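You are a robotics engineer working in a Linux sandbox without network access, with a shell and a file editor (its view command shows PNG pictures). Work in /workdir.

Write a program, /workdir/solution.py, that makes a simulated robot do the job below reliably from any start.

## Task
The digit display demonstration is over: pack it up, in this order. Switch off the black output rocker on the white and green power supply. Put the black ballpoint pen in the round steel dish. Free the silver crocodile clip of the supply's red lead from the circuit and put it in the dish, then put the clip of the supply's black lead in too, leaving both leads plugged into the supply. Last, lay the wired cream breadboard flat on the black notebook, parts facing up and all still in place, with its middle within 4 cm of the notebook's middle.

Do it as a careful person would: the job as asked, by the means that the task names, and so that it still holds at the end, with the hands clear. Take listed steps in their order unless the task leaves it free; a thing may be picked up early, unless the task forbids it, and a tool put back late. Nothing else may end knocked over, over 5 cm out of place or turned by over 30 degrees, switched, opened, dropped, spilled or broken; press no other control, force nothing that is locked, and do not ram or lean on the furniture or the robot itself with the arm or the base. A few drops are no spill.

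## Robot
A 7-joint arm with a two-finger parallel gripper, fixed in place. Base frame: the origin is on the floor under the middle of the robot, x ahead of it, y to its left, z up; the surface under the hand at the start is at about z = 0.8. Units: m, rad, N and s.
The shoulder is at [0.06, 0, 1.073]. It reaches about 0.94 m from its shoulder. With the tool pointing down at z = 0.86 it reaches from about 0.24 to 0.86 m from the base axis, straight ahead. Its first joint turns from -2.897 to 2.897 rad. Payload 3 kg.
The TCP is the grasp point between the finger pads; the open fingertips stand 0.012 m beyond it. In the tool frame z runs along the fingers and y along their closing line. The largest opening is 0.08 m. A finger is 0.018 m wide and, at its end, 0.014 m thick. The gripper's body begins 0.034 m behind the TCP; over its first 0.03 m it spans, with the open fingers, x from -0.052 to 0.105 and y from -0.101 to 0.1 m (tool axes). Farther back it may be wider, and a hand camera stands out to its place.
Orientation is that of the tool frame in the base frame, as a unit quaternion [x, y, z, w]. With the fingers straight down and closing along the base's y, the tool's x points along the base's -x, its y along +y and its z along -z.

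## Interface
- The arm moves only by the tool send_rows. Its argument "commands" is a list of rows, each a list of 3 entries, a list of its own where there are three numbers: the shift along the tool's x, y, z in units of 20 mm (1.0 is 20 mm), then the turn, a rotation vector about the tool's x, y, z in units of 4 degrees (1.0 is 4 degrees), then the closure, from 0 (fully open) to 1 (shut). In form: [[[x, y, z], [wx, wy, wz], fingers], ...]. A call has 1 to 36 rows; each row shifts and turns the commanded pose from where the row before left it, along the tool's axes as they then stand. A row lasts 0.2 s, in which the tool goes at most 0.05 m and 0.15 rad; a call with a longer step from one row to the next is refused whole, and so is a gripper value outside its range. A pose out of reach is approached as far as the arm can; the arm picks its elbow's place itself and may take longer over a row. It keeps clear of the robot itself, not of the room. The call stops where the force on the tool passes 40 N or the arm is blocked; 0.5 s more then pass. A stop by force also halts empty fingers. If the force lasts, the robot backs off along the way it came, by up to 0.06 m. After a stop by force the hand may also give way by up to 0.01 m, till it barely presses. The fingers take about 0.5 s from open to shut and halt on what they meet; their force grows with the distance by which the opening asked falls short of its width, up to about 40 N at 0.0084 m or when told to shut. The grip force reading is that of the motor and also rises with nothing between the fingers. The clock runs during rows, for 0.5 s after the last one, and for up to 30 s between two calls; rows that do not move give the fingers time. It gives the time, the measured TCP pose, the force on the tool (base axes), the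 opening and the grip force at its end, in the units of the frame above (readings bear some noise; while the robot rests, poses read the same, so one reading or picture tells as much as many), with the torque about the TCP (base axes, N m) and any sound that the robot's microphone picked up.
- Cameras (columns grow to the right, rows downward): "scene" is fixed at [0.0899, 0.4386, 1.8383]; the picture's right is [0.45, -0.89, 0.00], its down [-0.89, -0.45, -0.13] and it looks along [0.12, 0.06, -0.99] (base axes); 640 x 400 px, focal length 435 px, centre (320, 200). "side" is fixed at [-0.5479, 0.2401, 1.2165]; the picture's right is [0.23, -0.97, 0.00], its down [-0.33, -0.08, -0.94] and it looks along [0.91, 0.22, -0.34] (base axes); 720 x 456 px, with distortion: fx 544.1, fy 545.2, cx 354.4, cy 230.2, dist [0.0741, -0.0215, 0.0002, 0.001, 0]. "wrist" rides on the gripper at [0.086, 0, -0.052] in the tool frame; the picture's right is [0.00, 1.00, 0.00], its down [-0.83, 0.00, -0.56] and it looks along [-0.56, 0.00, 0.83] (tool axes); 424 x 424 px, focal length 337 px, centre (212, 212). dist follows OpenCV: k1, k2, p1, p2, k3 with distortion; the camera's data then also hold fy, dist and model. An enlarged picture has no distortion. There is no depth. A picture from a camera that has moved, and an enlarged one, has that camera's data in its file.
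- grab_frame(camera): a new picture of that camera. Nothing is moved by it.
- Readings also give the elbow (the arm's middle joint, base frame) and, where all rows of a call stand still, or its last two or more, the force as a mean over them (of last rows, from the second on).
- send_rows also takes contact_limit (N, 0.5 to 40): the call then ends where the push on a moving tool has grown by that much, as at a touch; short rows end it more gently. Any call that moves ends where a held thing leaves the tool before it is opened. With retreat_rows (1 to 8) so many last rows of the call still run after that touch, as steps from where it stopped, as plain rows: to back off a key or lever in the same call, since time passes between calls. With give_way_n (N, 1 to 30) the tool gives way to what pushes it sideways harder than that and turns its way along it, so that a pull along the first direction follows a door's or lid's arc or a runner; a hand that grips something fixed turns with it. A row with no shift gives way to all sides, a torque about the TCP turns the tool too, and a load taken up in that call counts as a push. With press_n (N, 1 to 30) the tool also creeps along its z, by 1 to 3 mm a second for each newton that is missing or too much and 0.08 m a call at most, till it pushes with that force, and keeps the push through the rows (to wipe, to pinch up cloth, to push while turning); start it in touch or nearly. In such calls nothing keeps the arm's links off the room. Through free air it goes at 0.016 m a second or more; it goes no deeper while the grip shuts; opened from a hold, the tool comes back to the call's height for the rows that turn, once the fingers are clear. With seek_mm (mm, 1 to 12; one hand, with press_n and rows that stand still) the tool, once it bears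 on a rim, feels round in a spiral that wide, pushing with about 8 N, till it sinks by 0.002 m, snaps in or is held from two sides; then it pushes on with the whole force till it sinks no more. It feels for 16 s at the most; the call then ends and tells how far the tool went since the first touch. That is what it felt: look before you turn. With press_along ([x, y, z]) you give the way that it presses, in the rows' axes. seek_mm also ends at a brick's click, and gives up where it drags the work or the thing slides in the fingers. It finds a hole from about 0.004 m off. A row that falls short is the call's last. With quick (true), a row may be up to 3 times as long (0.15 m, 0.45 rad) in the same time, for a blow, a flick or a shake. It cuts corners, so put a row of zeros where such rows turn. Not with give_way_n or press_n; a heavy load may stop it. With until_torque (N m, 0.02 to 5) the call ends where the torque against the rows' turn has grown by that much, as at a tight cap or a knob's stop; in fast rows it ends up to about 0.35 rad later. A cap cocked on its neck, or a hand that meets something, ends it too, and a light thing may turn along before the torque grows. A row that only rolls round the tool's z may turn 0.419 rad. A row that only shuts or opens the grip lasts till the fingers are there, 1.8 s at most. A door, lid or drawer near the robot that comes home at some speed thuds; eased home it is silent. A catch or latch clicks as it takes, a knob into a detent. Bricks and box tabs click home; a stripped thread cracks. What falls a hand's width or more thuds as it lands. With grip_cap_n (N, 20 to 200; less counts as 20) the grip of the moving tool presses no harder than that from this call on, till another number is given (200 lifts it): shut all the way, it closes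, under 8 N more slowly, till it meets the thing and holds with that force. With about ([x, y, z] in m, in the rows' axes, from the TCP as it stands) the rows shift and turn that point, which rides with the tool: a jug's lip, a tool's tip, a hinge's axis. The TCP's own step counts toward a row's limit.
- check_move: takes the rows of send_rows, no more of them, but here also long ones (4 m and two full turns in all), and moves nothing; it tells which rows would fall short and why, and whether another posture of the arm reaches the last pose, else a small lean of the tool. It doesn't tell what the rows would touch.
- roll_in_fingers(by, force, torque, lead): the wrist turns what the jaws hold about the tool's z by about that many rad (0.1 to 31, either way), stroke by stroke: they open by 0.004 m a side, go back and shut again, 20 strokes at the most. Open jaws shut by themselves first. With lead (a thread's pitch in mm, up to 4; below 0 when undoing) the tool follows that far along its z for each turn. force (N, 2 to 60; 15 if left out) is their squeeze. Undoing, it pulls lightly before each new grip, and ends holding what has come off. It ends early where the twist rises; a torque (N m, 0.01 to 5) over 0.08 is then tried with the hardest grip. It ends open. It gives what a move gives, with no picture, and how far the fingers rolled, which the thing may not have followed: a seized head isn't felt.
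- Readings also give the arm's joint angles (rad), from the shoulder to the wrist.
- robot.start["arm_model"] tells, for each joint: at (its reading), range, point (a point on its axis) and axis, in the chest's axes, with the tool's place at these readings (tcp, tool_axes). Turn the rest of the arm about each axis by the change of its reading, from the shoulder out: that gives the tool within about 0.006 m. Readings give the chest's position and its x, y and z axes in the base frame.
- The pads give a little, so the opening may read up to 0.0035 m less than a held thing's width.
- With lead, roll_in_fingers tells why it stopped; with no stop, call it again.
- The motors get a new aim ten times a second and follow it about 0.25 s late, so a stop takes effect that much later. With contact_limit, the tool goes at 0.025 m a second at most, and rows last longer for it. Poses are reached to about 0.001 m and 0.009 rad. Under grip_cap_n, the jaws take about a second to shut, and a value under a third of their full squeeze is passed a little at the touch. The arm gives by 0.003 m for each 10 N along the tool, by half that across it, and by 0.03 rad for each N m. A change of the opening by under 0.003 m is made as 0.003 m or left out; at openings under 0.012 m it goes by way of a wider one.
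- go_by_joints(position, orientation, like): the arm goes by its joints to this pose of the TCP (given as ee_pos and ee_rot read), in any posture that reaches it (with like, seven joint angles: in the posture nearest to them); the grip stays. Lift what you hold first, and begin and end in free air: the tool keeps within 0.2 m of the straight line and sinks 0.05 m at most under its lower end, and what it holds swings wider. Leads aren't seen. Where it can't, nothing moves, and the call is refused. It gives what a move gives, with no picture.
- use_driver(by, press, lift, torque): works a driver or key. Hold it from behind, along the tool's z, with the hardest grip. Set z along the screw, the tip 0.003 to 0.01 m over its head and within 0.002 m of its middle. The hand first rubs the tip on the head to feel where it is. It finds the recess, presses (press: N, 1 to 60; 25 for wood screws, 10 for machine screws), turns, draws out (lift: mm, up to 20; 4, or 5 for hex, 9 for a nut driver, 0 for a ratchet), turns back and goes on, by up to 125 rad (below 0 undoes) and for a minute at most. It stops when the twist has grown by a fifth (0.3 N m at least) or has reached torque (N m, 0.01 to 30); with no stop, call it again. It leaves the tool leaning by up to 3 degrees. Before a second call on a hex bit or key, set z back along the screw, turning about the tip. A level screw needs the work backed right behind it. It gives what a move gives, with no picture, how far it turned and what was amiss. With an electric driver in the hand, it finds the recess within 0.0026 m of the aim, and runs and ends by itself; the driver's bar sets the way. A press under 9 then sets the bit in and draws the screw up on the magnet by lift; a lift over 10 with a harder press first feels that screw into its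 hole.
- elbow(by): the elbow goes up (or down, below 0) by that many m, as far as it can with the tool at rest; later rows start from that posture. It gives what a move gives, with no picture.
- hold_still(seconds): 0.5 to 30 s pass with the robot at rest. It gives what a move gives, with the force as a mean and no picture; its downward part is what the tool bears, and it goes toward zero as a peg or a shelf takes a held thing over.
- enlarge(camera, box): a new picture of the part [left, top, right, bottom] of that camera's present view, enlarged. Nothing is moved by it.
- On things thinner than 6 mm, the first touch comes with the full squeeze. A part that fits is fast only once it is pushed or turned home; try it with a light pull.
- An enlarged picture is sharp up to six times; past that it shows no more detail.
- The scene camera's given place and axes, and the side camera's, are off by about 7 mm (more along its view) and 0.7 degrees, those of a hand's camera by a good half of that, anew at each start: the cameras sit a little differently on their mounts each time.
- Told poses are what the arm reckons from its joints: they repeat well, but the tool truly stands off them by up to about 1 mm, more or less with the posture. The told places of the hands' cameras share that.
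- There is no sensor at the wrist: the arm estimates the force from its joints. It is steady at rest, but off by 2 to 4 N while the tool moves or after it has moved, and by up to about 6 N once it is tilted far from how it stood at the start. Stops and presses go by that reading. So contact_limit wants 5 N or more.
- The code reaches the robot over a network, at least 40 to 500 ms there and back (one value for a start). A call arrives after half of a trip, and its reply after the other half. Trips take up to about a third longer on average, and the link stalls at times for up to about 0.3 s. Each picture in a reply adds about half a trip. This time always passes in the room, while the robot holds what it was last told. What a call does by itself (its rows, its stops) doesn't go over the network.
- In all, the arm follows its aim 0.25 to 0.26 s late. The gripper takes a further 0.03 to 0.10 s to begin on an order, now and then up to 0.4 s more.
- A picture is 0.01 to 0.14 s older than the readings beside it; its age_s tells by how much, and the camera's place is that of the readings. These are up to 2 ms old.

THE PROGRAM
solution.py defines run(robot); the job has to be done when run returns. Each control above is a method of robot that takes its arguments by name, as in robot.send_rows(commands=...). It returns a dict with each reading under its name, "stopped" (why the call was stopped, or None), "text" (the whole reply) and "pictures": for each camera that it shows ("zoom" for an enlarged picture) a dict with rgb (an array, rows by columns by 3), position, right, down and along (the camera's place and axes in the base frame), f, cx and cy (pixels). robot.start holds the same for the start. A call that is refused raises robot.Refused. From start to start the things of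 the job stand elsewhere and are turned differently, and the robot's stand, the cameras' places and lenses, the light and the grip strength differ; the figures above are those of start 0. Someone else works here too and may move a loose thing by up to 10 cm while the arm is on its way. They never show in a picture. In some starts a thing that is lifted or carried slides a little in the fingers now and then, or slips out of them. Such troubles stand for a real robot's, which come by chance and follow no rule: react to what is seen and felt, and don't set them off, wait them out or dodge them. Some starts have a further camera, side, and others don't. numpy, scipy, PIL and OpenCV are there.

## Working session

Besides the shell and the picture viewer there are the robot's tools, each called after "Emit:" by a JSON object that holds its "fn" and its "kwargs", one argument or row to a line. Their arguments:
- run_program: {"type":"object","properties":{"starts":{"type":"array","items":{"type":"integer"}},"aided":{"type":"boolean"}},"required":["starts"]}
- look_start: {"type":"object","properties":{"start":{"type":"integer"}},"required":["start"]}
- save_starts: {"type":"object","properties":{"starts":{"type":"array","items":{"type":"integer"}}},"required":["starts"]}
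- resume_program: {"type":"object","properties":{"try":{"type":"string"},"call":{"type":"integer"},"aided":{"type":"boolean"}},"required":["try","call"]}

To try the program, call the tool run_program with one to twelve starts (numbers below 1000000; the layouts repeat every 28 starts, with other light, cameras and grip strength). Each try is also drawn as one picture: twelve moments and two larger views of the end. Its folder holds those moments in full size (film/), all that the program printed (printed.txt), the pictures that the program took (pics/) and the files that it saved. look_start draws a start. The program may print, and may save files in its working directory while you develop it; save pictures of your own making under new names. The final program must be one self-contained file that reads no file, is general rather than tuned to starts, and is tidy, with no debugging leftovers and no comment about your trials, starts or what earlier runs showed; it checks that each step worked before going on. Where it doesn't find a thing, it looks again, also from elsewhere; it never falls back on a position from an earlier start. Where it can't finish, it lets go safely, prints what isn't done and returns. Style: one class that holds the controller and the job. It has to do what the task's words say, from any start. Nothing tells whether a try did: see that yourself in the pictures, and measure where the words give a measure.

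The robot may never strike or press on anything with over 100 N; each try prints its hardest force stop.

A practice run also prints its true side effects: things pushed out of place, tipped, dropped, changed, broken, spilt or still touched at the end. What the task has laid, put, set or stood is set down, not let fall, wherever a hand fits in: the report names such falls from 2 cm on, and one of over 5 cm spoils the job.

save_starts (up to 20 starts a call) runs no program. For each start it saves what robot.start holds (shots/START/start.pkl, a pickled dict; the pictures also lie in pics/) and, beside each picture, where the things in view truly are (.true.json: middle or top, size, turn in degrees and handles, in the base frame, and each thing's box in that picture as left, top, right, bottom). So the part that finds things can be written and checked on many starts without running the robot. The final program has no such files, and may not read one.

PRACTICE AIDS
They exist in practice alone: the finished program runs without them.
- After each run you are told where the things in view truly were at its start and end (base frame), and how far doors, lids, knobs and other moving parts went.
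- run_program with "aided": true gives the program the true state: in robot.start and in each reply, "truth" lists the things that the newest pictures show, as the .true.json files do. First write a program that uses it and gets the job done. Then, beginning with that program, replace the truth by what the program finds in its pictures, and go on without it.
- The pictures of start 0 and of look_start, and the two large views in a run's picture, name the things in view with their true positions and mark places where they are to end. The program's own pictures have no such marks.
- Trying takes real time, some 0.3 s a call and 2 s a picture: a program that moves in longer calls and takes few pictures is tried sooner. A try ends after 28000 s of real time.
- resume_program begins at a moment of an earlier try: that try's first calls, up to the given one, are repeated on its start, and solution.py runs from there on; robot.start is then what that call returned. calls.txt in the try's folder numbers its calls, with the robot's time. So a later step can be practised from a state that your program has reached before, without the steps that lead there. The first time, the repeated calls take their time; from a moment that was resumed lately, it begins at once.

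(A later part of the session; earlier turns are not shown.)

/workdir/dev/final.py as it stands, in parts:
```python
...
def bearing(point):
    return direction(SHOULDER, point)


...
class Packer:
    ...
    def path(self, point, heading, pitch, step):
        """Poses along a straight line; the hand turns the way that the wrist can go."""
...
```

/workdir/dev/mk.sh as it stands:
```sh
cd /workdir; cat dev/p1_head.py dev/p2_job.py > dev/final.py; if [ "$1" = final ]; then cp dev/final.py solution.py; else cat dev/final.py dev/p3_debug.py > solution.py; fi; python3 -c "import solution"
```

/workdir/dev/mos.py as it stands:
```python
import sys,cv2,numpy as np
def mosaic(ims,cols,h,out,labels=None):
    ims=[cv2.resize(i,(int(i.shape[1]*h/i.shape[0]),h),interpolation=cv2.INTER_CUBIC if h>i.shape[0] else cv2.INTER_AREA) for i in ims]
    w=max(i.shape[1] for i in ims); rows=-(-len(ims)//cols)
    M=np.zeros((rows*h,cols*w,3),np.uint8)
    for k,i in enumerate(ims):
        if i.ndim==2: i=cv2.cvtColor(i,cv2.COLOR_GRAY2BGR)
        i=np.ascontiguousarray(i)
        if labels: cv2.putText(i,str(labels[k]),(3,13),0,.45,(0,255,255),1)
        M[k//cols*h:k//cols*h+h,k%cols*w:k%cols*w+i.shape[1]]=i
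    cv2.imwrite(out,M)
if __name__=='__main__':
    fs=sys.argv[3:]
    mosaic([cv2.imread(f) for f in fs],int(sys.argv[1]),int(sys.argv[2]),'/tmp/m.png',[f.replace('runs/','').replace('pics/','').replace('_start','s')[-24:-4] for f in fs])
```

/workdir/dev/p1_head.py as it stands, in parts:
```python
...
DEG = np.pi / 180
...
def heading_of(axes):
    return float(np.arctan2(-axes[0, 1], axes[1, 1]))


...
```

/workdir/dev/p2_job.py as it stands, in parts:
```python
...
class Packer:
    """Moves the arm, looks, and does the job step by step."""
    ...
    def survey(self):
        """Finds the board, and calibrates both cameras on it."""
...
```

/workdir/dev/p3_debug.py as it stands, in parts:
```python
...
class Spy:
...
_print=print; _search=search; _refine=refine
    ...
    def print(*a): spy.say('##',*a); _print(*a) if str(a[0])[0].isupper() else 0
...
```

Emit:
{"fn": "run_program", "kwargs": {
  "starts": [1015,1016,1017,1018,1019,1020,1021,1022,1023,1024]
}}

```text
start 1015: the program ran to its end; ended at 349 s after 202 calls; force stops 0; side effects: none; picture: runs/032_start1015/film.png
truly, at the start (base frame, m): supply output switch middle [0.14, 0.794, 0.87], turned to 10.0 degrees (shut -10.0, open 10.0); ballpoint pen middle [0.434, 0.608, 0.811], turned -77.0 degrees; steel parts dish middle [0.289, 0.399, 0.821], turned -152.0 degrees; red lead alligator clip middle [0.377, 0.588, 0.803], turned -14.0 degrees; black lead alligator clip middle [0.125, 0.677, 0.804], turned -63.0 degrees; wired breadboard middle [0.435, 0.698, 0.804], turned 0.0 degrees; notebook middle [0.712, 0.345, 0.806], turned 37.0 degrees
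truly, at the end (base frame, m): supply output switch middle [0.14, 0.794, 0.87], turned to -10.0 degrees (shut -10.0, open 10.0); ballpoint pen middle [0.292, 0.398, 0.829], turned -60.0 degrees; steel parts dish middle [0.289, 0.399, 0.821], turned -152.0 degrees; red lead alligator clip middle [0.321, 0.414, 0.821], turned -141.0 degrees; black lead alligator clip middle [0.266, 0.387, 0.821], turned -152.0 degrees; wired breadboard middle [0.712, 0.345, 0.817], turned -49.0 degrees; notebook middle [0.712, 0.345, 0.806], turned 37.0 degrees; bit eight jumper middle [0.71, 0.346, 0.83], turned -49.0 degrees; bit four jumper middle [0.708, 0.35, 0.829], turned -49.0 degrees; segment e resistor middle [0.708, 0.378, 0.828], turned -48.0 degrees; segment d resistor middle [0.707, 0.373, 0.827], turned -49.0 degrees; bit two jumper middle [0.708, 0.349, 0.826], turned -49.0 degrees; segment c resistor middle [0.711, 0.374, 0.826], turned -49.0 degrees; tall unused rail jumper middle [0.722, 0.323, 0.826], turned -49.0 degrees; segment e jumper middle [0.744, 0.368, 0.828], turned -49.0 degrees; bit one jumper middle [0.713, 0.342, 0.823], turned -49.0 degrees
truly, parts that move: supply output switch turns from -10 (shut) to 10 (open) degrees: 10 at the start, -10 to 10 on the way, -10 at the end; red lead clip jaw turns from 0 (shut) to 21 (open) degrees: 0 at the start, -2.2 to 10 on the way, -2.2 at the end; pen click button slides from 0 (shut) to 6 (open) mm: -0 at the start, -0 to -0 on the way, -0 at the end; black lead clip jaw turns from 0 (shut) to 21 (open) degrees: -2.2 at the start, -2.2 to 11.2 on the way, -2.2 at the end; supply mains switch turns from -10 (shut) to 10 (open) degrees: 10 at the start, 10 to 10 on the way, 10 at the end; current limit selector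 turns from 0 (shut) to 120 (open) degrees: 80 at the start, 80 to 80 on the way, 80 at the end; voltage selector turns from 0 (shut) to 160 (open) degrees: 80 at the start, 80 to 80 on the way, 80 at the end; bench lamp head turns from 0 (shut) to 45 (open) degrees: -0 at the start, -0 to -0 on the way, -0 at the end
All packed up.

start 1016: the program ran to its end; ended at 371 s after 215 calls; force stops 1, the hardest at 40 N; side effects: none; picture: runs/032_start1016/film.png
truly, at the start (base frame, m): supply output switch middle [0.19, 0.794, 0.87], turned to 10.0 degrees (shut -10.0, open 10.0); ballpoint pen middle [0.484, 0.608, 0.811], turned -77.0 degrees; steel parts dish middle [0.203, 0.423, 0.821], turned 0.0 degrees; red lead alligator clip middle [0.427, 0.588, 0.803], turned -14.0 degrees; black lead alligator clip middle [0.151, 0.678, 0.804], turned -1.0 degrees; wired breadboard middle [0.485, 0.698, 0.804], turned 0.0 degrees; notebook middle [0.552, 0.357, 0.806], turned -12.0 degrees; pen click button middle [0.499, 0.541, 0.804], slid to -0.0 (shut 0.0, open 0.006)
truly, at the end (base frame, m): supply output switch middle [0.19, 0.794, 0.87], turned to -10.0 degrees (shut -10.0, open 10.0); ballpoint pen middle [0.206, 0.419, 0.829], turned -77.0 degrees; steel parts dish middle [0.203, 0.423, 0.821], turned 0.0 degrees; red lead alligator clip middle [0.241, 0.426, 0.818], turned -157.0 degrees; black lead alligator clip middle [0.178, 0.416, 0.822], turned -165.0 degrees; wired breadboard middle [0.559, 0.352, 0.817], turned 73.0 degrees; notebook middle [0.552, 0.357, 0.806], turned -12.0 degrees; bit eight jumper middle [0.559, 0.35, 0.83], turned 73.0 degrees; bit four jumper middle [0.557, 0.347, 0.829], turned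 73.0 degrees; segment e resistor middle [0.532, 0.332, 0.828], turned 73.0 degrees; segment d resistor middle [0.538, 0.333, 0.827], turned 73.0 degrees; bit two jumper middle [0.557, 0.347, 0.826], turned 73.0 degrees; segment c resistor middle [0.535, 0.337, 0.826], turned 73.0 degrees; tall unused rail jumper middle [0.572, 0.373, 0.826], turned 73.0 degrees; segment e jumper middle [0.522, 0.367, 0.828], turned 73.0 degrees; bit one jumper middle [0.561, 0.355, 0.823], turned 73.0 degrees
truly, parts that move: supply output switch turns from -10 (shut) to 10 (open) degrees: 10 at the start, -10 to 10 on the way, -10 at the end; pen click button slides from 0 (shut) to 6 (open) mm: -0 at the start, -0 to -0 on the way, -0 at the end; red lead clip jaw turns from 0 (shut) to 21 (open) degrees: -0 at the start, -2.2 to 10.1 on the way, -2.2 at the end; black lead clip jaw turns from 0 (shut) to 21 (open) degrees: -2.2 at the start, -2.2 to 11.6 on the way, -2.2 at the end; supply mains switch turns from -10 (shut) to 10 (open) degrees: 10 at the start, 10 to 10 on the way, 10 at the end; current limit selector turns from 0 (shut) to 120 (open) degrees: 80 at the start, 80 to 80 on the way, 80 at the end; voltage selector turns from 0 (shut) to 160 (open) degrees: 80 at the start, 80 to 80 on the way, 80 at the end; bench lamp head turns from 0 (shut) to 45 (open) degrees: -0 at the start, -0 to -0 on the way, -0 at the end
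All packed up.

start 1017: the program ran to its end; ended at 341 s after 189 calls; force stops 0; side effects: none; picture: runs/032_start1017/film.png
truly, at the start (base frame, m): supply output switch middle [0.04, 0.794, 0.87], turned to 10.0 degrees (shut -10.0, open 10.0); ballpoint pen middle [0.334, 0.608, 0.811], turned -77.0 degrees; steel parts dish middle [0.082, 0.349, 0.821], turned -7.0 degrees; red lead alligator clip middle [0.277, 0.588, 0.803], turned -14.0 degrees; black lead alligator clip middle [0.077, 0.724, 0.804], turned -118.0 degrees; wired breadboard middle [0.335, 0.698, 0.804], turned 0.0 degrees; notebook middle [0.601, 0.372, 0.806], turned -136.0 degrees; red supply lead middle [0.062, 0.611, 0.814]; bench lamp head middle [0.15, 0.814, 1.201], turned to -0.0 degrees (shut 0.0, open 45.0); black supply lead middle [0.038, 0.709, 0.815]; black lead clip jaw middle [0.093, 0.709, 0.804], turned to -2.2 degrees (shut 0.0, open 21.0); red lead clip jaw middle [0.288, 0.607, 0.804], turned to 0.0 degrees (shut 0.0, open 21.0); supply wire middle [0.292, 0.632, 0.807], turned 0.0 degrees; black supply lead plug middle [-0.013, 0.784, 0.874], turned 0.0 degrees; ten-way switch block middle [0.307, 0.67, 0.81], turned 0.0 degrees; red supply lead plug middle [-0.047, 0.784, 0.874], turned 0.0 degrees
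truly, at the end (base frame, m): supply output switch middle [0.04, 0.794, 0.87], turned to -10.0 degrees (shut -10.0, open 10.0); ballpoint pen middle [0.085, 0.348, 0.829], turned -75.0 degrees; steel parts dish middle [0.082, 0.349, 0.821], turned -7.0 degrees; red lead alligator clip middle [0.12, 0.356, 0.822], turned -157.0 degrees; black lead alligator clip middle [0.056, 0.344, 0.821], turned -167.0 degrees; wired breadboard middle [0.598, 0.369, 0.817], turned -41.0 degrees; notebook middle [0.601, 0.372, 0.806], turned -136.0 degrees; bit eight jumper middle [0.596, 0.369, 0.83], turned -41.0 degrees; bit four jumper middle [0.594, 0.373, 0.829], turned -41.0 degrees; segment e resistor middle [0.59, 0.402, 0.828], turned -41.0 degrees; segment d resistor middle [0.589, 0.396, 0.827], turned -41.0 degrees; bit two jumper middle [0.594, 0.373, 0.826], turned -41.0 degrees; segment c resistor middle [0.594, 0.397, 0.826], turned -41.0 degrees; tall unused rail jumper middle [0.611, 0.348, 0.826], turned -41.0 degrees; segment e jumper middle [0.627, 0.396, 0.828], turned -41.0 degrees; bit one jumper middle [0.6, 0.366, 0.823], turned -41.0 degrees
truly, parts that move: supply output switch turns from -10 (shut) to 10 (open) degrees: 10 at the start, -10 to 10 on the way, -10 at the end; bench lamp head turns from 0 (shut) to 45 (open) degrees: -0 at the start, -0 to -0 on the way, -0 at the end; black lead clip jaw turns from 0 (shut) to 21 (open) degrees: -2.2 at the start, -2.2 to 12.7 on the way, -2.2 at the end; red lead clip jaw turns from 0 (shut) to 21 (open) degrees: 0 at the start, -2.2 to 10.9 on the way, -2.2 at the end; pen click button slides from 0 (shut) to 6 (open) mm: -0 at the start, -0 to -0 on the way, -0 at the end; supply mains switch turns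 from -10 (shut) to 10 (open) degrees: 10 at the start, 10 to 10 on the way, 10 at the end; voltage selector turns from 0 (shut) to 160 (open) degrees: 80 at the start, 80 to 80 on the way, 80 at the end; current limit selector turns from 0 (shut) to 120 (open) degrees: 80 at the start, 80 to 80 on the way, 80 at the end
All packed up.

start 1018: the program ran to its end; ended at 362 s after 196 calls; force stops 0; side effects: none; picture: runs/032_start1018/film.png
truly, at the start (base frame, m): supply output switch middle [0.625, 0.569, 0.87], turned to 10.0 degrees (shut -10.0, open 10.0); ballpoint pen middle [0.701, 0.229, 0.811], turned -122.0 degrees; steel parts dish middle [0.333, 0.347, 0.821], turned 126.0 degrees; red lead alligator clip middle [0.647, 0.255, 0.803], turned -59.0 degrees; black lead alligator clip middle [0.508, 0.536, 0.805], turned -66.0 degrees; wired breadboard middle [0.766, 0.292, 0.804], turned -45.0 degrees; notebook middle [0.592, -0.013, 0.806], turned -169.0 degrees; red supply lead middle [0.511, 0.423, 0.814]; black supply lead middle [0.473, 0.496, 0.816]
truly, at the end (base frame, m): supply output switch middle [0.625, 0.568, 0.87], turned to -10.0 degrees (shut -10.0, open 10.0); ballpoint pen middle [0.331, 0.343, 0.829], turned -132.0 degrees; steel parts dish middle [0.333, 0.347, 0.821], turned 126.0 degrees; red lead alligator clip middle [0.358, 0.32, 0.818], turned 149.0 degrees; black lead alligator clip middle [0.31, 0.365, 0.82], turned 150.0 degrees; wired breadboard middle [0.591, -0.013, 0.817], turned -75.0 degrees; notebook middle [0.592, -0.013, 0.806], turned -169.0 degrees; bit eight jumper middle [0.59, -0.011, 0.83], turned -75.0 degrees; bit four jumper middle [0.59, -0.007, 0.829],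 turned -75.0 degrees; segment e resistor middle [0.603, 0.019, 0.828], turned -75.0 degrees; segment d resistor middle [0.599, 0.015, 0.827], turned -75.0 degrees; bit two jumper middle [0.59, -0.007, 0.826], turned -75.0 degrees; segment c resistor middle [0.603, 0.013, 0.826], turned -75.0 degrees; tall unused rail jumper middle [0.591, -0.037, 0.826], turned -75.0 degrees; segment e jumper middle [0.63, -0.006, 0.828], turned -75.0 degrees; bit one jumper middle [0.591, -0.016, 0.823], turned -75.0 degrees
truly, parts that move: supply output switch turns from -10 (shut) to 10 (open) degrees: 10 at the start, -10 to 10 on the way, -10 at the end; red lead clip jaw turns from 0 (shut) to 21 (open) degrees: 0 at the start, -2.2 to 11.9 on the way, -2.2 at the end; pen click button slides from 0 (shut) to 6 (open) mm: -0 at the start, -0 to -0 on the way, -0 at the end; black lead clip jaw turns from 0 (shut) to 21 (open) degrees: -2.2 at the start, -2.2 to 11.3 on the way, -2.2 at the end; supply mains switch turns from -10 (shut) to 10 (open) degrees: 10 at the start, 10 to 10 on the way, 10 at the end; voltage selector turns from 0 (shut) to 160 (open) degrees: 80 at the start, 80 to 80 on the way, 80 at the end; current limit selector turns from 0 (shut) to 120 (open) degrees: 80 at the start, 80 to 80 on the way, 80 at the end; bench lamp head turns from 0 (shut) to 45 (open) degrees: -0 at the start, -0 to -0 on the way, -0 at the end
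All packed up.

start 1019: the program ran to its end; ended at 382 s after 212 calls; force stops 0; side effects: none; picture: runs/032_start1019/film.png
truly, at the start (base frame, m): supply output switch middle [0.744, 0.01, 0.87], turned to 10.0 degrees (shut -10.0, open 10.0); ballpoint pen middle [0.558, -0.284, 0.811], turned -167.0 degrees; steel parts dish middle [0.341, -0.174, 0.821], turned -75.0 degrees; red lead alligator clip middle [0.538, -0.227, 0.803], turned -104.0 degrees; black lead alligator clip middle [0.563, -0.091, 0.804], turned 126.0 degrees; wired breadboard middle [0.648, -0.285, 0.804], turned -90.0 degrees; notebook middle [0.289, -0.406, 0.806], turned -110.0 degrees; black lead clip jaw middle [0.543, -0.099, 0.804], turned to -2.2 degrees (shut 0.0, open 21.0); pen click button middle [0.491, -0.299, 0.804], slid to -0.0 (shut 0.0, open 0.006); red lead clip jaw middle [0.557, -0.238, 0.804], turned to 0.0 degrees (shut 0.0, open 21.0); supply wire middle [0.582, -0.242, 0.807], turned -90.0 degrees; red supply lead middle [0.561, -0.012, 0.814]; ten-way switch block middle [0.62, -0.257, 0.81], turned -90.0 degrees; black supply lead middle [0.603, -0.021, 0.815]; bench lamp head middle [0.764, -0.1, 1.201], turned to -0.0 degrees (shut 0.0, open 45.0); bit eight jumper middle [0.646, -0.283, 0.817], turned -90.0 degrees
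truly, at the end (base frame, m): supply output switch middle [0.744, 0.01, 0.87], turned to -10.0 degrees (shut -10.0, open 10.0); ballpoint pen middle [0.339, -0.175, 0.829], turned -147.0 degrees; steel parts dish middle [0.341, -0.174, 0.821], turned -75.0 degrees; red lead alligator clip middle [0.356, -0.207, 0.822], turned 132.0 degrees; black lead alligator clip middle [0.327, -0.151, 0.823], turned 118.0 degrees; wired breadboard middle [0.287, -0.412, 0.817], turned 163.0 degrees; notebook middle [0.289, -0.406, 0.806], turned -110.0 degrees; bit eight jumper middle [0.289, -0.412, 0.83], turned 163.0 degrees; bit four jumper middle [0.293, -0.414, 0.829], turned 163.0 degrees; segment e resistor middle [0.308, -0.439, 0.828], turned 163.0 degrees; segment d resistor middle [0.306, -0.433, 0.827], turned 163.0 degrees; bit two jumper middle [0.293, -0.414, 0.826], turned 163.0 degrees; segment c resistor middle [0.303, -0.436, 0.826], turned 163.0 degrees; tall unused rail jumper middle [0.267, -0.399, 0.826], turned 163.0 degrees; segment e jumper middle [0.272, -0.449, 0.828], turned 163.0 degrees; bit one jumper middle [0.285, -0.41, 0.823], turned 163.0 degrees
truly, parts that move: supply output switch turns from -10 (shut) to 10 (open) degrees: 10 at the start, -10 to 10 on the way, -10 at the end; black lead clip jaw turns from 0 (shut) to 21 (open) degrees: -2.2 at the start, -2.2 to 11.6 on the way, -2.2 at the end; pen click button slides from 0 (shut) to 6 (open) mm: -0 at the start, -0 to -0 on the way, -0 at the end; red lead clip jaw turns from 0 (shut) to 21 (open) degrees: 0 at the start, -2.2 to 11.7 on the way, -2.2 at the end; bench lamp head turns from 0 (shut) to 45 (open) degrees: -0 at the start, -0 to -0 on the way, -0 at the end; supply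 mains switch turns from -10 (shut) to 10 (open) degrees: 10 at the start, 10 to 10 on the way, 10 at the end; current limit selector turns from 0 (shut) to 120 (open) degrees: 80 at the start, 80 to 80 on the way, 80 at the end; voltage selector turns from 0 (shut) to 160 (open) degrees: 80 at the start, 80 to 80 on the way, 80 at the end
Trying again: the red clip slipped out
All packed up.

start 1020: the program ran to its end; ended at 375 s after 205 calls; force stops 0; side effects: none; picture: runs/032_start1020/film.png
truly, at the start (base frame, m): supply output switch middle [0.625, 0.569, 0.87], turned to 10.0 degrees (shut -10.0, open 10.0); ballpoint pen middle [0.701, 0.229, 0.811], turned -122.0 degrees; steel parts dish middle [0.29, 0.348, 0.821], turned 59.0 degrees; red lead alligator clip middle [0.647, 0.255, 0.803], turned -59.0 degrees; black lead alligator clip middle [0.537, 0.434, 0.804], turned 77.0 degrees; wired breadboard middle [0.766, 0.292, 0.804], turned -45.0 degrees; notebook middle [0.463, 0.17, 0.806], turned 144.0 degrees; pliers middle [0.26, 0.701, 0.808], turned 35.0 degrees
truly, at the end (base frame, m): supply output switch middle [0.625, 0.568, 0.87], turned to -10.0 degrees (shut -10.0, open 10.0); ballpoint pen middle [0.288, 0.347, 0.829], turned -137.0 degrees; steel parts dish middle [0.29, 0.348, 0.821], turned 59.0 degrees; red lead alligator clip middle [0.311, 0.321, 0.818], turned 146.0 degrees; black lead alligator clip middle [0.267, 0.373, 0.821], turned 141.0 degrees; wired breadboard middle [0.459, 0.172, 0.817], turned -122.0 degrees; notebook middle [0.463, 0.17, 0.806], turned 144.0 degrees; bit eight jumper middle [0.459, 0.175, 0.83], turned -122.0 degrees; bit four jumper middle [0.462, 0.177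, 0.829], turned -122.0 degrees; segment e resistor middle [0.49, 0.186, 0.828], turned -122.0 degrees; segment d resistor middle [0.484, 0.186, 0.827], turned -122.0 degrees; bit two jumper middle [0.462, 0.178, 0.826], turned -122.0 degrees; segment c resistor middle [0.486, 0.181, 0.826], turned -122.0 degrees; tall unused rail jumper middle [0.441, 0.156, 0.826], turned -122.0 degrees; segment e jumper middle [0.49, 0.149, 0.828], turned -122.0 degrees; bit one jumper middle [0.456, 0.171, 0.823], turned -122.0 degrees
truly, parts that move: supply output switch turns from -10 (shut) to 10 (open) degrees: 10 at the start, -10 to 10 on the way, -10 at the end; pen click button slides from 0 (shut) to 6 (open) mm: -0 at the start, -0 to -0 on the way, -0 at the end; red lead clip jaw turns from 0 (shut) to 21 (open) degrees: 0.1 at the start, -2.2 to 15.6 on the way, -2.2 at the end; supply mains switch turns from -10 (shut) to 10 (open) degrees: 10 at the start, 10 to 10 on the way, 10 at the end; voltage selector turns from 0 (shut) to 160 (open) degrees: 80 at the start, 80 to 80 on the way, 80 at the end; current limit selector turns from 0 (shut) to 120 (open) degrees: 80 at the start, 80 to 80 on the way, 80 at the end; bench lamp head turns from 0 (shut) to 45 (open) degrees: -0 at the start, -0 to -0 on the way, -0 at the end; black lead clip jaw turns from 0 (shut) to 21 (open) degrees: -2.2 at the start, -2.2 to 13.6 on the way, -2.2 at the end
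All packed up.

start 1021: the program ran to its end; ended at 361 s after 206 calls; force stops 1, the hardest at 40 N; side effects: none; picture: runs/032_start1021/film.png
truly, at the start (base frame, m): supply output switch middle [0.14, 0.794, 0.87], turned to 10.0 degrees (shut -10.0, open 10.0); ballpoint pen middle [0.434, 0.608, 0.811], turned -77.0 degrees; steel parts dish middle [0.205, 0.34, 0.821], turned -2.0 degrees; red lead alligator clip middle [0.377, 0.588, 0.803], turned -14.0 degrees; black lead alligator clip middle [0.288, 0.585, 0.804], turned -80.0 degrees; wired breadboard middle [0.435, 0.698, 0.804], turned 0.0 degrees; notebook middle [0.378, 0.365, 0.806], turned -3.0 degrees; pen click button middle [0.449, 0.541, 0.804], slid to -0.0 (shut 0.0, open 0.006); black lead clip jaw middle [0.31, 0.583, 0.804], turned to -2.2 degrees (shut 0.0, open 21.0); red lead clip jaw middle [0.388, 0.607, 0.804], turned to 0.0 degrees (shut 0.0, open 21.0); red supply lead middle [0.162, 0.611, 0.814]; ten-way switch block middle [0.407, 0.67, 0.81], turned 0.0 degrees; calculator clear key middle [0.64, 0.541, 0.816], slid to -0.0 (shut 0.0, open 0.002)
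truly, at the end (base frame, m): supply output switch middle [0.14, 0.794, 0.87], turned to -10.0 degrees (shut -10.0, open 10.0); ballpoint pen middle [0.207, 0.337, 0.829], turned -73.0 degrees; steel parts dish middle [0.205, 0.34, 0.821], turned -2.0 degrees; red lead alligator clip middle [0.241, 0.345, 0.82], turned -150.0 degrees; black lead alligator clip middle [0.176, 0.335, 0.821], turned -159.0 degrees; wired breadboard middle [0.379, 0.363, 0.817], turned -89.0 degrees; notebook middle [0.378, 0.365, 0.806], turned -3.0 degrees; bit eight jumper middle [0.378, 0.365, 0.83], turned -89.0 degrees; bit four jumper middle [0.379, 0.369, 0.829], turned -89.0 degrees; segment e resistor middle [0.398, 0.391, 0.828], turned -89.0 degrees; segment d resistor middle [0.393, 0.388, 0.827], turned -89.0 degrees; bit two jumper middle [0.379, 0.369, 0.826], turned -89.0 degrees; segment c resistor middle [0.397, 0.385, 0.826], turned -89.0 degrees; tall unused rail jumper middle [0.373, 0.339, 0.826], turned -89.0 degrees; segment e jumper middle [0.419, 0.36, 0.828], turned -89.0 degrees; bit one jumper middle [0.378, 0.36, 0.823], turned -89.0 degrees
truly, parts that move: supply output switch turns from -10 (shut) to 10 (open) degrees: 10 at the start, -10 to 10 on the way, -10 at the end; pen click button slides from 0 (shut) to 6 (open) mm: -0 at the start, -0 to -0 on the way, -0 at the end; black lead clip jaw turns from 0 (shut) to 21 (open) degrees: -2.2 at the start, -2.2 to 10.7 on the way, -2.2 at the end; red lead clip jaw turns from 0 (shut) to 21 (open) degrees: 0 at the start, -2.2 to 12.5 on the way, -2.2 at the end; calculator clear key slides from 0 (shut) to 2 (open) mm: -0 at the start, -0 to -0 on the way, -0 at the end; supply mains switch turns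 from -10 (shut) to 10 (open) degrees: 10 at the start, 10 to 10 on the way, 10 at the end; voltage selector turns from 0 (shut) to 160 (open) degrees: 80 at the start, 80 to 80 on the way, 80 at the end; current limit selector turns from 0 (shut) to 120 (open) degrees: 80 at the start, 80 to 80 on the way, 80 at the end
All packed up.

start 1022: the program ran to its end; ended at 410 s after 212 calls; force stops 0; side effects: none; picture: runs/032_start1022/film.png
truly, at the start (base frame, m): supply output switch middle [0.09, 0.844, 0.87], turned to 10.0 degrees (shut -10.0, open 10.0); ballpoint pen middle [0.384, 0.658, 0.811], turned -77.0 degrees; steel parts dish middle [0.095, 0.413, 0.821], turned -105.0 degrees; red lead alligator clip middle [0.327, 0.638, 0.803], turned -14.0 degrees; black lead alligator clip middle [0.031, 0.723, 0.804], turned 140.0 degrees; wired breadboard middle [0.385, 0.748, 0.804], turned 0.0 degrees; notebook middle [0.639, 0.425, 0.806], turned -9.0 degrees; red supply lead middle [0.111, 0.661, 0.814]; black lead clip jaw middle [0.012, 0.71, 0.804], turned to -1.2 degrees (shut 0.0, open 21.0); black supply lead middle [0.075, 0.738, 0.816]; pliers middle [-0.262, 0.68, 0.808], turned 80.0 degrees; red supply lead plug middle [0.003, 0.834, 0.874], turned 0.0 degrees; black supply lead plug middle [0.037, 0.834, 0.874], turned 0.0 degrees; supply mains switch middle [-0.048, 0.844, 0.87], turned to 10.0 degrees (shut -10.0, open 10.0); voltage selector middle [-0.014, 0.881, 0.873], turned to 80.0 degrees (shut 0.0, open 160.0)
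truly, at the end (base frame, m): supply output switch middle [0.09, 0.844, 0.87], turned to -10.0 degrees (shut -10.0, open 10.0); ballpoint pen middle [0.095, 0.411, 0.829], turned -80.0 degrees; steel parts dish middle [0.095, 0.413, 0.821], turned -105.0 degrees; red lead alligator clip middle [0.132, 0.414, 0.818], turned -156.0 degrees; black lead alligator clip middle [0.067, 0.409, 0.821], turned -165.0 degrees; wired breadboard middle [0.64, 0.424, 0.817], turned 76.0 degrees; notebook middle [0.639, 0.425, 0.806], turned -9.0 degrees; bit eight jumper middle [0.641, 0.421, 0.83], turned 76.0 degrees; bit four jumper middle [0.638, 0.418, 0.829], turned 76.0 degrees; segment e resistor middle [0.615, 0.401, 0.828], turned 76.0 degrees; segment d resistor middle [0.62, 0.403, 0.827], turned 76.0 degrees; bit two jumper middle [0.639, 0.418, 0.826], turned 76.0 degrees; segment c resistor middle [0.617, 0.407, 0.826], turned 76.0 degrees; tall unused rail jumper middle [0.652, 0.445, 0.826], turned 76.0 degrees; segment e jumper middle [0.603, 0.436, 0.828], turned 76.0 degrees; bit one jumper middle [0.642, 0.426, 0.823], turned 76.0 degrees
truly, parts that move: supply output switch turns from -10 (shut) to 10 (open) degrees: 10 at the start, -10 to 10 on the way, -10 at the end; black lead clip jaw turns from 0 (shut) to 21 (open) degrees: -1.2 at the start, -2.2 to 11 on the way, -2.2 at the end; supply mains switch turns from -10 (shut) to 10 (open) degrees: 10 at the start, 10 to 10 on the way, 10 at the end; voltage selector turns from 0 (shut) to 160 (open) degrees: 80 at the start, 80 to 80 on the way, 80 at the end; red lead clip jaw turns from 0 (shut) to 21 (open) degrees: -0 at the start, -2.2 to 8.4 on the way, -2.2 at the end; pen click button slides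 from 0 (shut) to 6 (open) mm: -0 at the start, -0 to -0 on the way, -0 at the end; current limit selector turns from 0 (shut) to 120 (open) degrees: 80 at the start, 80 to 80 on the way, 80 at the end; bench lamp head turns from 0 (shut) to 45 (open) degrees: -0 at the start, -0 to -0 on the way, -0 at the end
All packed up.

start 1023: the program ran to its end; ended at 609 s after 1299 calls; force stops 0; side effects: none; picture: runs/032_start1023/film.png
truly, at the start (base frame, m): supply output switch middle [0.09, 0.894, 0.87], turned to 10.0 degrees (shut -10.0, open 10.0); ballpoint pen middle [0.384, 0.708, 0.811], turned -77.0 degrees; steel parts dish middle [0.037, 0.485, 0.821], turned 145.0 degrees; red lead alligator clip middle [0.327, 0.688, 0.803], turned -14.0 degrees; black lead alligator clip middle [0.13, 0.798, 0.804], turned -73.0 degrees; wired breadboard middle [0.385, 0.798, 0.804], turned 0.0 degrees; notebook middle [0.392, 0.443, 0.806], turned -160.0 degrees
truly, at the end (base frame, m): supply output switch middle [0.09, 0.894, 0.87], turned to 10.0 degrees (shut -10.0, open 10.0); ballpoint pen middle [0.384, 0.708, 0.811], turned -77.0 degrees; steel parts dish middle [0.037, 0.485, 0.821], turned 145.0 degrees; red lead alligator clip middle [0.327, 0.688, 0.803], turned -14.0 degrees; black lead alligator clip middle [0.13, 0.798, 0.804], turned -73.0 degrees; wired breadboard middle [0.385, 0.798, 0.804], turned 0.0 degrees; notebook middle [0.392, 0.443, 0.806], turned -160.0 degrees; red supply lead middle [0.112, 0.711, 0.814]; black supply lead middle [0.087, 0.794, 0.815]; red supply lead plug middle [0.003, 0.884, 0.874], turned 0.0 degrees; black supply lead plug middle [0.037, 0.884, 0.874], turned 0.0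 degrees; supply mains switch middle [-0.048, 0.894, 0.87], turned to 10.0 degrees (shut -10.0, open 10.0); black lead clip jaw middle [0.152, 0.799, 0.804], turned to -2.2 degrees (shut 0.0, open 21.0); pliers middle [-0.262, 0.73, 0.808], turned 80.0 degrees; voltage selector middle [-0.014, 0.931, 0.873], turned to 80.0 degrees (shut 0.0, open 160.0); current limit selector middle [0.054, 0.931, 0.873], turned to 80.0 degrees (shut 0.0, open 120.0)
truly, parts that move: supply output switch turns from -10 (shut) to 10 (open) degrees: 10 at the start, 10 to 10 on the way, 10 at the end; black lead clip jaw turns from 0 (shut) to 21 (open) degrees: -2.2 at the start, -2.2 to -2.2 on the way, -2.2 at the end; red lead clip jaw turns from 0 (shut) to 21 (open) degrees: 0.1 at the start, 0.1 to 0.1 on the way, 0.1 at the end; supply mains switch turns from -10 (shut) to 10 (open) degrees: 10 at the start, 10 to 10 on the way, 10 at the end; current limit selector turns from 0 (shut) to 120 (open) degrees: 80 at the start, 80 to 80 on the way, 80 at the end; voltage selector turns from 0 (shut) to 160 (open) degrees: 80 at the start, 80 to 80 on the way, 80 at the end; bench lamp head turns from 0 (shut) to 45 (open) degrees: -0 at the start, -0 to -0 on the way, -0 at the end
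Trying again: the supply is not to be seen
Trying again: the supply is not to be seen
Trying again: the supply is not to be seen
Trying again: the supply is not to be seen
Trying again: the supply is not to be seen
Trying again: the supply is not to be seen
Trying again: the supply is not to be seen
Trying again: the supply is not to be seen
Trying again: the supply is not to be seen
Trying again: the supply is not to be seen
Not done: switch off the output; put the pen in the dish; clear the black lead off the red one; put the red lead's clip in the dish; put the black lead's clip in the dish; see that all three stay in the dish; lay the breadboard on the notebook

start 1024: the program ran to its end; ended at 408 s after 210 calls; force stops 0; side effects: none; picture: runs/032_start1024/film.png
truly, at the start (base frame, m): supply output switch middle [0.09, 0.844, 0.87], turned to 10.0 degrees (shut -10.0, open 10.0); ballpoint pen middle [0.384, 0.658, 0.811], turned -77.0 degrees; steel parts dish middle [0.058, 0.448, 0.821], turned 4.0 degrees; red lead alligator clip middle [0.327, 0.638, 0.803], turned -14.0 degrees; black lead alligator clip middle [0.245, 0.607, 0.805], turned 5.0 degrees; wired breadboard middle [0.385, 0.748, 0.804], turned 0.0 degrees; notebook middle [0.586, 0.378, 0.806], turned 71.0 degrees; black lead clip jaw middle [0.249, 0.629, 0.804], turned to -2.2 degrees (shut 0.0, open 21.0); pen click button middle [0.399, 0.591, 0.804], slid to -0.0 (shut 0.0, open 0.006); red lead clip jaw middle [0.338, 0.657, 0.804], turned to 0.0 degrees (shut 0.0, open 21.0); red supply lead middle [0.112, 0.661, 0.814]; black supply lead middle [0.127, 0.678, 0.817]; ten-way switch block middle [0.357, 0.72, 0.81], turned 0.0 degrees
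truly, at the end (base frame, m): supply output switch middle [0.09, 0.844, 0.87], turned to -10.0 degrees (shut -10.0, open 10.0); ballpoint pen middle [0.061, 0.446, 0.829], turned -84.0 degrees; steel parts dish middle [0.058, 0.448, 0.821], turned 4.0 degrees; red lead alligator clip middle [0.094, 0.446, 0.818], turned -167.0 degrees; black lead alligator clip middle [0.031, 0.447, 0.824], turned -163.0 degrees; wired breadboard middle [0.586, 0.379, 0.817], turned -15.0 degrees; notebook middle [0.586, 0.378, 0.806], turned 71.0 degrees; bit eight jumper middle [0.584, 0.379, 0.83], turned -15.0 degrees; bit four jumper middle [0.581, 0.381, 0.829], turned -15.0 degrees; segment e resistor middle [0.565, 0.405, 0.828], turned -15.0 degrees; segment d resistor middle [0.566, 0.4, 0.827], turned -15.0 degrees; bit two jumper middle [0.581, 0.381, 0.826], turned -15.0 degrees; segment c resistor middle [0.57, 0.403, 0.826], turned -15.0 degrees; tall unused rail jumper middle [0.607, 0.367, 0.826], turned -15.0 degrees; segment e jumper middle [0.6, 0.417, 0.828], turned -15.0 degrees; bit one jumper middle [0.589, 0.377, 0.823], turned -15.0 degrees
truly, parts that move: supply output switch turns from -10 (shut) to 10 (open) degrees: 10 at the start, -10 to 10 on the way, -10 at the end; black lead clip jaw turns from 0 (shut) to 21 (open) degrees: -2.2 at the start, -2.2 to 11.3 on the way, -2.2 at the end; pen click button slides from 0 (shut) to 6 (open) mm: -0 at the start, -0 to -0 on the way, -0 at the end; red lead clip jaw turns from 0 (shut) to 21 (open) degrees: 0 at the start, -2.2 to 11.8 on the way, -2.2 at the end; supply mains switch turns from -10 (shut) to 10 (open) degrees: 10 at the start, 10 to 10 on the way, 10 at the end; current limit selector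 turns from 0 (shut) to 120 (open) degrees: 80 at the start, 80 to 80 on the way, 80 at the end; voltage selector turns from 0 (shut) to 160 (open) degrees: 80 at the start, 80 to 80 on the way, 80 at the end; bench lamp head turns from 0 (shut) to 45 (open) degrees: -0 at the start, -0 to -0 on the way, -0 at the end
All packed up.
```

```bash
cd /workdir && ls runs/032_start1023/pics | grep png | head -20 | tr '\n' ' '; ls runs/032_start1023/pics | wc -l; head -40 runs/032_start1023/calls.txt | tr '\n' ';'; python3 dev/mos.py 4 380 $(ls runs/032_start1023/pics/*.png | grep -v side | head -12)
```

```text
000_scene.png 000_side.png 000_wrist.png 001_scene.png 004_wrist.png 008_wrist.png 011_wrist.png 014_wrist.png 018_wrist.png 022_wrist.png 023_scene.png 026_wrist.png 027_scene.png 030_wrist.png 034_wrist.png 037_wrist.png 041_wrist.png 042_scene.png 045_wrist.png 049_wrist.png 984
1 0.1 s grab_frame;2 2.8 s send_rows;3 4.2 s send_rows;4 4.3 s grab_frame;5 5.2 s send_rows;6 6.0 s send_rows;7 6.1 s grab_frame;8 7.0 s send_rows;9 7.8 s send_rows;10 7.9 s grab_frame;11 8.8 s send_rows;12 9.6 s send_rows;13 9.7 s grab_frame;14 11.1 s send_rows;15 11.3 s grab_frame;16 12.3 s send_rows;17 13.7 s send_rows;18 13.9 s grab_frame;19 14.1 s grab_frame;20 15.9 s send_rows;21 16.1 s grab_frame;22 16.4 s grab_frame;23 17.3 s send_rows;24 17.6 s grab_frame;25 18.5 s send_rows;26 19.3 s send_rows;27 19.5 s grab_frame;28 20.4 s send_rows;29 20.6 s grab_frame;30 21.6 s send_rows;31 21.8 s grab_frame;32 22.1 s grab_frame;33 23.0 s send_rows;34 23.3 s grab_frame;35 24.2 s send_rows;36 25.0 s send_rows;37 25.2 s grab_frame;38 26.1 s send_rows;39 26.4 s grab_frame;40 27.3 s send_rows;
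```

View /tmp/m.png

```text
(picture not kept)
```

```bash
cd /workdir && cp dev/p2_job.py dev/p2_v32.py && cp dev/p1_head.py dev/p1_v32.py && sh dev/mk.sh && cat >> solution.py <<'E'

def _short(self):
    _print(self.state['joint angles'], self.point, heading_of(self.axes)/DEG)
    try: self.survey()
    except RuntimeError as e: _print(e)
    _print(self.state['text'])
Packer.run=_short
E
```

```text
(no output)
```

Emit:
{"fn": "run_program", "kwargs": {
  "starts": [1023],
  "aided": true
}}

```text
start 1023: the program ran to its end; ended at 16 s after 25 calls; force stops 0; side effects: none; picture: runs/033_start1023/film.png
truly, at the start (base frame, m): supply output switch middle [0.09, 0.894, 0.87], turned to 10.0 degrees (shut -10.0, open 10.0); ballpoint pen middle [0.384, 0.708, 0.811], turned -77.0 degrees; steel parts dish middle [0.037, 0.485, 0.821], turned 145.0 degrees; red lead alligator clip middle [0.327, 0.688, 0.803], turned -14.0 degrees; black lead alligator clip middle [0.13, 0.798, 0.804], turned -73.0 degrees; wired breadboard middle [0.385, 0.798, 0.804], turned 0.0 degrees; notebook middle [0.392, 0.443, 0.806], turned -160.0 degrees
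truly, at the end (base frame, m): supply output switch middle [0.09, 0.894, 0.87], turned to 10.0 degrees (shut -10.0, open 10.0); ballpoint pen middle [0.384, 0.708, 0.811], turned -77.0 degrees; steel parts dish middle [0.037, 0.485, 0.821], turned 145.0 degrees; red lead alligator clip middle [0.327, 0.688, 0.803], turned -14.0 degrees; black lead alligator clip middle [0.13, 0.798, 0.804], turned -73.0 degrees; wired breadboard middle [0.385, 0.798, 0.804], turned 0.0 degrees; notebook middle [0.392, 0.443, 0.806], turned -160.0 degrees; red supply lead middle [0.112, 0.711, 0.814]; black supply lead middle [0.087, 0.794, 0.815]; black lead clip jaw middle [0.152, 0.799, 0.804], turned to -2.2 degrees (shut 0.0, open 21.0); black supply lead plug middle [0.037, 0.884, 0.874], turned 0.0 degrees; pliers middle [-0.262, 0.73, 0.808], turned 80.0 degrees; red supply lead plug middle [0.003, 0.884, 0.874], turned 0.0 degrees
truly, parts that move: supply output switch turns from -10 (shut) to 10 (open) degrees: 10 at the start, 10 to 10 on the way, 10 at the end; black lead clip jaw turns from 0 (shut) to 21 (open) degrees: -2.2 at the start, -2.2 to -2.2 on the way, -2.2 at the end
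[1.073, -0.775, 0.831, 2.386, 0.555, 1.374, 1.618] [-0.1454  0.3456  1.1245] -0.11459152082900123
t: 15.8
ee_pos: [0.028, 0.4791, 1.0475]
ee_rot: [-0.389, 0.916, -0.094, 0.026]
wrist_force: [-1.4, -1.6, 2.1]
ft_torque: [0.06, -0.15, -0.04]
width: 0.0801
finger_force: 0.1
joint angles: [-0.119, -1.424, 1.229, 2.098, 1.068, 1.82, 0.016]
elbow: [-0.2371, 0.1139, 1.147]
out of reach, approached as far as the arm can: row 4 (row 4: the arm would meet the robot's body; short by 0.019 m and 0.035 rad)
joints allow a turn about the tool's z of: [0.349, 0.0]
chest position: [0.0001, 0.0003, 1.0729]
chest axes: [[1.0, -0.0001, 0.0], [0.0001, 1.0, 0.0], [0.0, 0.0, 1.0]]
```

```bash
cd /workdir && cut -c1-330 runs/033_start1023/log.txt | head -30; sh dev/mk.sh final
```

```text
1 survey/scene_view PIC scene 0
   search board [0.82, 0.82, 0.68, 0.66] [0.3796 0.8055 0.8085 3.1534 0.    ]
2 survey/travel/move [-0.0714  0.3903  1.1011] h9 F [ 0.4 -3.2  0.6] w 0.0801 0.0  q0.3,1.0 SHORT row 3 (row 3: the arm would meet the robot's body; short by 0.03 m and 0.052 rad)
3 survey/travel/move [-0.0563  0.4011  1.0964] h11 F [-1.8 -0.3  0.1] w 0.0801 0.1  q0.1,0.9 SHORT row 1 (row 1: the arm would meet the robot's body; short by 0.019 m and 0.035 rad)
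4 survey PIC wrist 1
5 survey/travel/move [-0.0564  0.401   1.0964] h11 F [-1.9 -0.5  0.2] w 0.0801 0.1  q0.1,0.9 SHORT row 1 (row 1: the arm would meet the robot's body; short by 0.03 m and 0.122 rad)
6 survey/travel/move [-0.0564  0.401   1.0964] h11 F [-1.9 -0.5  0.2] w 0.0801 0.1  q0.1,0.9 SHORT row 1 (row 1: the arm would meet the robot's body; short by 0.033 m and 0.122 rad)
7 survey PIC wrist 2
8 survey/travel/move [-0.0564  0.401   1.0964] h11 F [-1.9 -0.4  0.2] w 0.0801 0.1  q0.1,0.9 SHORT row 1 (row 1: the arm would meet the robot's body; short by 0.039 m and 0.07 rad)
9 survey/travel/move [-0.0564  0.401   1.0965] h11 F [-1.9 -0.4  0.2] w 0.0801 0.1  q0.1,0.9 SHORT row 1 (row 1: the arm would meet the robot's body; short by 0.039 m and 0.07 rad)
10 survey PIC wrist 3
11 survey/travel/move [-0.0564  0.401   1.0964] h11 F [-2.  -0.4  0.2] w 0.0801 0.0  q0.1,0.9 SHORT row 1 (row 1: the arm would meet the robot's body; short by 0.037 m and 0.035 rad)
12 survey/travel/move [-0.0564  0.401   1.0964] h11 F [-2.  -0.5  0.2] w 0.0801 0.0  q0.1,0.9 SHORT row 1 (row 1: the arm would meet the robot's body; short by 0.039 m and 0.035 rad)
13 survey PIC wrist 4
14 survey/find/find/overlook/travel/move [-0.0564  0.401   1.0964] h11 F [-2.  -0.4  0.2] w 0.0801 0.1  q0.1,0.9 SHORT row 1 (row 1: the arm would meet the robot's body; short by 0.037 m and 0.105 rad)
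15 survey/find/find/overlook/hand_view PIC wrist 5
   search board [0.6, 0.57, 0.57, 0.56] [0.3908 0.8001 0.8085 0.0812 0.    ]
16 survey/find/find/overlook/travel/move [-0.0564  0.401   1.0964] h11 F [-2.  -0.5  0.2] w 0.0801 0.0  q0.1,0.9 SHORT row 1 (row 1: the arm would meet the robot's body; short by 0.013 m and 0.105 rad)
17 survey/find/find/overlook/travel/move [-0.0918  0.4172  1.0615] h32 F [-1.1 -1.6  0.5] w 0.0801 0.0  q0.1,1.2 
18 survey/find/find/overlook/hand_view PIC wrist 6
   search board [] 
19 survey/find/find/likely_places/scene_sightings/scene_view PIC scene 7
   search board [0.82, 0.82, 0.68, 0.59] [ 0.3832  0.8064  0.8085 -0.0406  0.    ]
20 survey/find/find/overlook/travel/move [0.028  0.4791 1.0475] h46 F [-1.4 -1.6  2.1] w 0.0801 0.1  q-0.1,1.2 SHORT row 4 (row 4: the arm would meet the robot's body; short by 0.019 m and 0.035 rad)
21 survey/find/find/overlook/hand_view PIC wrist 8
   search board [0.77, 0.77, 0.77, 0.62] [0.3806 0.8041 0.8085 3.1455 0.    ]
22 scene_view PIC scene 9
```

```bash
cd /workdir && cmp solution.py dev/final.py && cat > dev/starts.py <<'E'
import glob,pickle,numpy as np,sys
sys.path.insert(0,'dev')
from final import *
R=[]
for d in glob.glob('shots/*/start.pkl'):
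    n=int(d.split('/')[1]); s=pickle.load(open(d,'rb'))
    p=np.array(s['ee_pos']); h=heading_of(Rotation.from_quat(s['ee_rot']).as_matrix())
    R.append((n%28,n,np.round(p,2).tolist(),round(bearing(p)/DEG),round(h/DEG),np.round(s['joint angles'],1).tolist()))
print(len(R))
for r in sorted(R):
    if abs(r[5][2])>float(sys.argv[1]) or r[0]==15: print(*r)
print('bearings',np.percentile([r[3] for r in R],[0,10,50,90,100]),'headings',sorted({r[4] for r in R}))
E
python3 dev/starts.py 0.3
```

```text
60
0 28 [0.01, 0.42, 1.14] 97 0 [1.0, -0.5, 0.6, 2.3, 0.3, 1.3, 1.5]
2 30 [0.37, 0.12, 1.08] 20 0 [1.0, -0.8, -0.5, 2.7, -0.4, 1.2, 0.7]
6 34 [-0.02, 0.43, 1.07] 100 0 [0.9, -0.5, 0.8, 2.4, 0.4, 1.1, 1.4]
6 500002 [-0.07, 0.48, 1.11] 105 0 [0.8, -0.3, 0.9, 2.2, 0.3, 1.2, 1.6]
7 35 [-0.12, 0.49, 1.16] 110 0 [1.1, -0.2, 0.8, 2.0, 0.1, 1.3, 1.8]
9 9 [-0.04, 0.39, 1.12] 104 0 [1.2, -0.6, 0.5, 2.4, 0.3, 1.2, 1.6]
13 13 [0.03, 0.43, 1.14] 94 0 [1.1, -0.4, 0.5, 2.3, 0.2, 1.2, 1.5]
15 15 [0.01, 0.43, 1.12] 97 0 [1.0, -0.5, 0.6, 2.3, 0.3, 1.2, 1.5]
15 43 [0.16, 0.34, 1.15] 73 0 [1.2, -0.6, 0.0, 2.5, 0.0, 1.3, 1.3]
17 17 [-0.02, 0.51, 1.17] 99 0 [0.5, -0.3, 1.1, 2.0, 0.3, 1.3, 1.5]
18 46 [-0.12, 0.47, 1.07] 112 0 [1.1, -0.2, 0.8, 2.2, 0.2, 1.0, 1.8]
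19 47 [-0.04, 0.39, 1.12] 105 0 [1.3, -0.5, 0.4, 2.4, 0.2, 1.2, 1.6]
20 48 [-0.11, 0.47, 1.15] 110 0 [1.1, -0.2, 0.7, 2.1, 0.2, 1.3, 1.8]
21 21 [0.01, 0.38, 1.12] 98 0 [1.1, -0.6, 0.5, 2.5, 0.3, 1.3, 1.4]
22 50 [0.05, 0.45, 1.08] 92 0 [1.1, -0.3, 0.5, 2.4, 0.2, 1.1, 1.5]
24 24 [-0.06, 0.44, 1.14] 105 0 [1.1, -0.4, 0.6, 2.2, 0.2, 1.3, 1.6]
27 27 [-0.01, 0.49, 1.16] 98 0 [1.1, -0.3, 0.5, 2.1, 0.1, 1.3, 1.6]
bearings [-63.   19.9  64.  104.1 112. ] headings [0]
```

Emit:
{"fn": "save_starts", "kwargs": {
  "starts": [600003,600031,600059,600087,600115,600143,600171,600199,600227,600255,600021,600049,600077,600105,600133,600161,600189,600217,600245,600273]
}}

```text
shots/600003: start.pkl, pics/000_scene.true.json, pics/000_wrist.true.json, pics/000_side.true.json
shots/600031: start.pkl, pics/000_scene.true.json, pics/000_wrist.true.json, pics/000_side.true.json
shots/600059: start.pkl, pics/000_scene.true.json, pics/000_wrist.true.json, pics/000_side.true.json
shots/600087: start.pkl, pics/000_scene.true.json, pics/000_wrist.true.json, pics/000_side.true.json
shots/600115: start.pkl, pics/000_scene.true.json, pics/000_wrist.true.json, pics/000_side.true.json
shots/600143: start.pkl, pics/000_scene.true.json, pics/000_wrist.true.json, pics/000_side.true.json
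shots/600171: start.pkl, pics/000_scene.true.json, pics/000_wrist.true.json, pics/000_side.true.json
shots/600199: start.pkl, pics/000_scene.true.json, pics/000_wrist.true.json, pics/000_side.true.json
shots/600227: start.pkl, pics/000_scene.true.json, pics/000_wrist.true.json, pics/000_side.true.json
shots/600255: start.pkl, pics/000_scene.true.json, pics/000_wrist.true.json, pics/000_side.true.json
shots/600021: start.pkl, pics/000_scene.true.json, pics/000_wrist.true.json, pics/000_side.true.json
shots/600049: start.pkl, pics/000_scene.true.json, pics/000_wrist.true.json, pics/000_side.true.json
shots/600077: start.pkl, pics/000_scene.true.json, pics/000_wrist.true.json, pics/000_side.true.json
shots/600105: start.pkl, pics/000_scene.true.json, pics/000_wrist.true.json, pics/000_side.true.json
shots/600133: start.pkl, pics/000_scene.true.json, pics/000_wrist.true.json, pics/000_side.true.json
shots/600161: start.pkl, pics/000_scene.true.json, pics/000_wrist.true.json, pics/000_side.true.json
shots/600189: start.pkl, pics/000_scene.true.json, pics/000_wrist.true.json, pics/000_side.true.json
shots/600217: start.pkl, pics/000_scene.true.json, pics/000_wrist.true.json, pics/000_side.true.json
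shots/600245: start.pkl, pics/000_scene.true.json, pics/000_wrist.true.json, pics/000_side.true.json
shots/600273: start.pkl, pics/000_scene.true.json, pics/000_wrist.true.json, pics/000_side.true.json
```

```bash
cd /workdir && python3 dev/starts.py 0.3 | grep -E ' 600|bearings'; grep -h SHORT runs/02[3-9]*/log.txt | cut -c1-230 | head -20; grep -c 'straighten' runs/029*/log.txt
```

```text
9 600021 [-0.12, 0.49, 1.11] 111 0 [0.9, -0.2, 1.0, 2.1, 0.2, 1.2, 1.8]
9 600105 [0.0, 0.49, 1.15] 97 0 [1.1, -0.3, 0.5, 2.1, 0.1, 1.3, 1.6]
19 600087 [0.0, 0.51, 1.08] 97 0 [0.3, -0.4, 1.3, 2.1, 0.4, 1.1, 1.4]
19 600199 [-0.09, 0.48, 1.07] 108 0 [0.8, -0.3, 1.0, 2.2, 0.3, 1.1, 1.7]
bearings [-63.   20.9  64.  104.1 112. ] headings [0]
runs/029_start197/log.txt:5
runs/029_start202/log.txt:5
```

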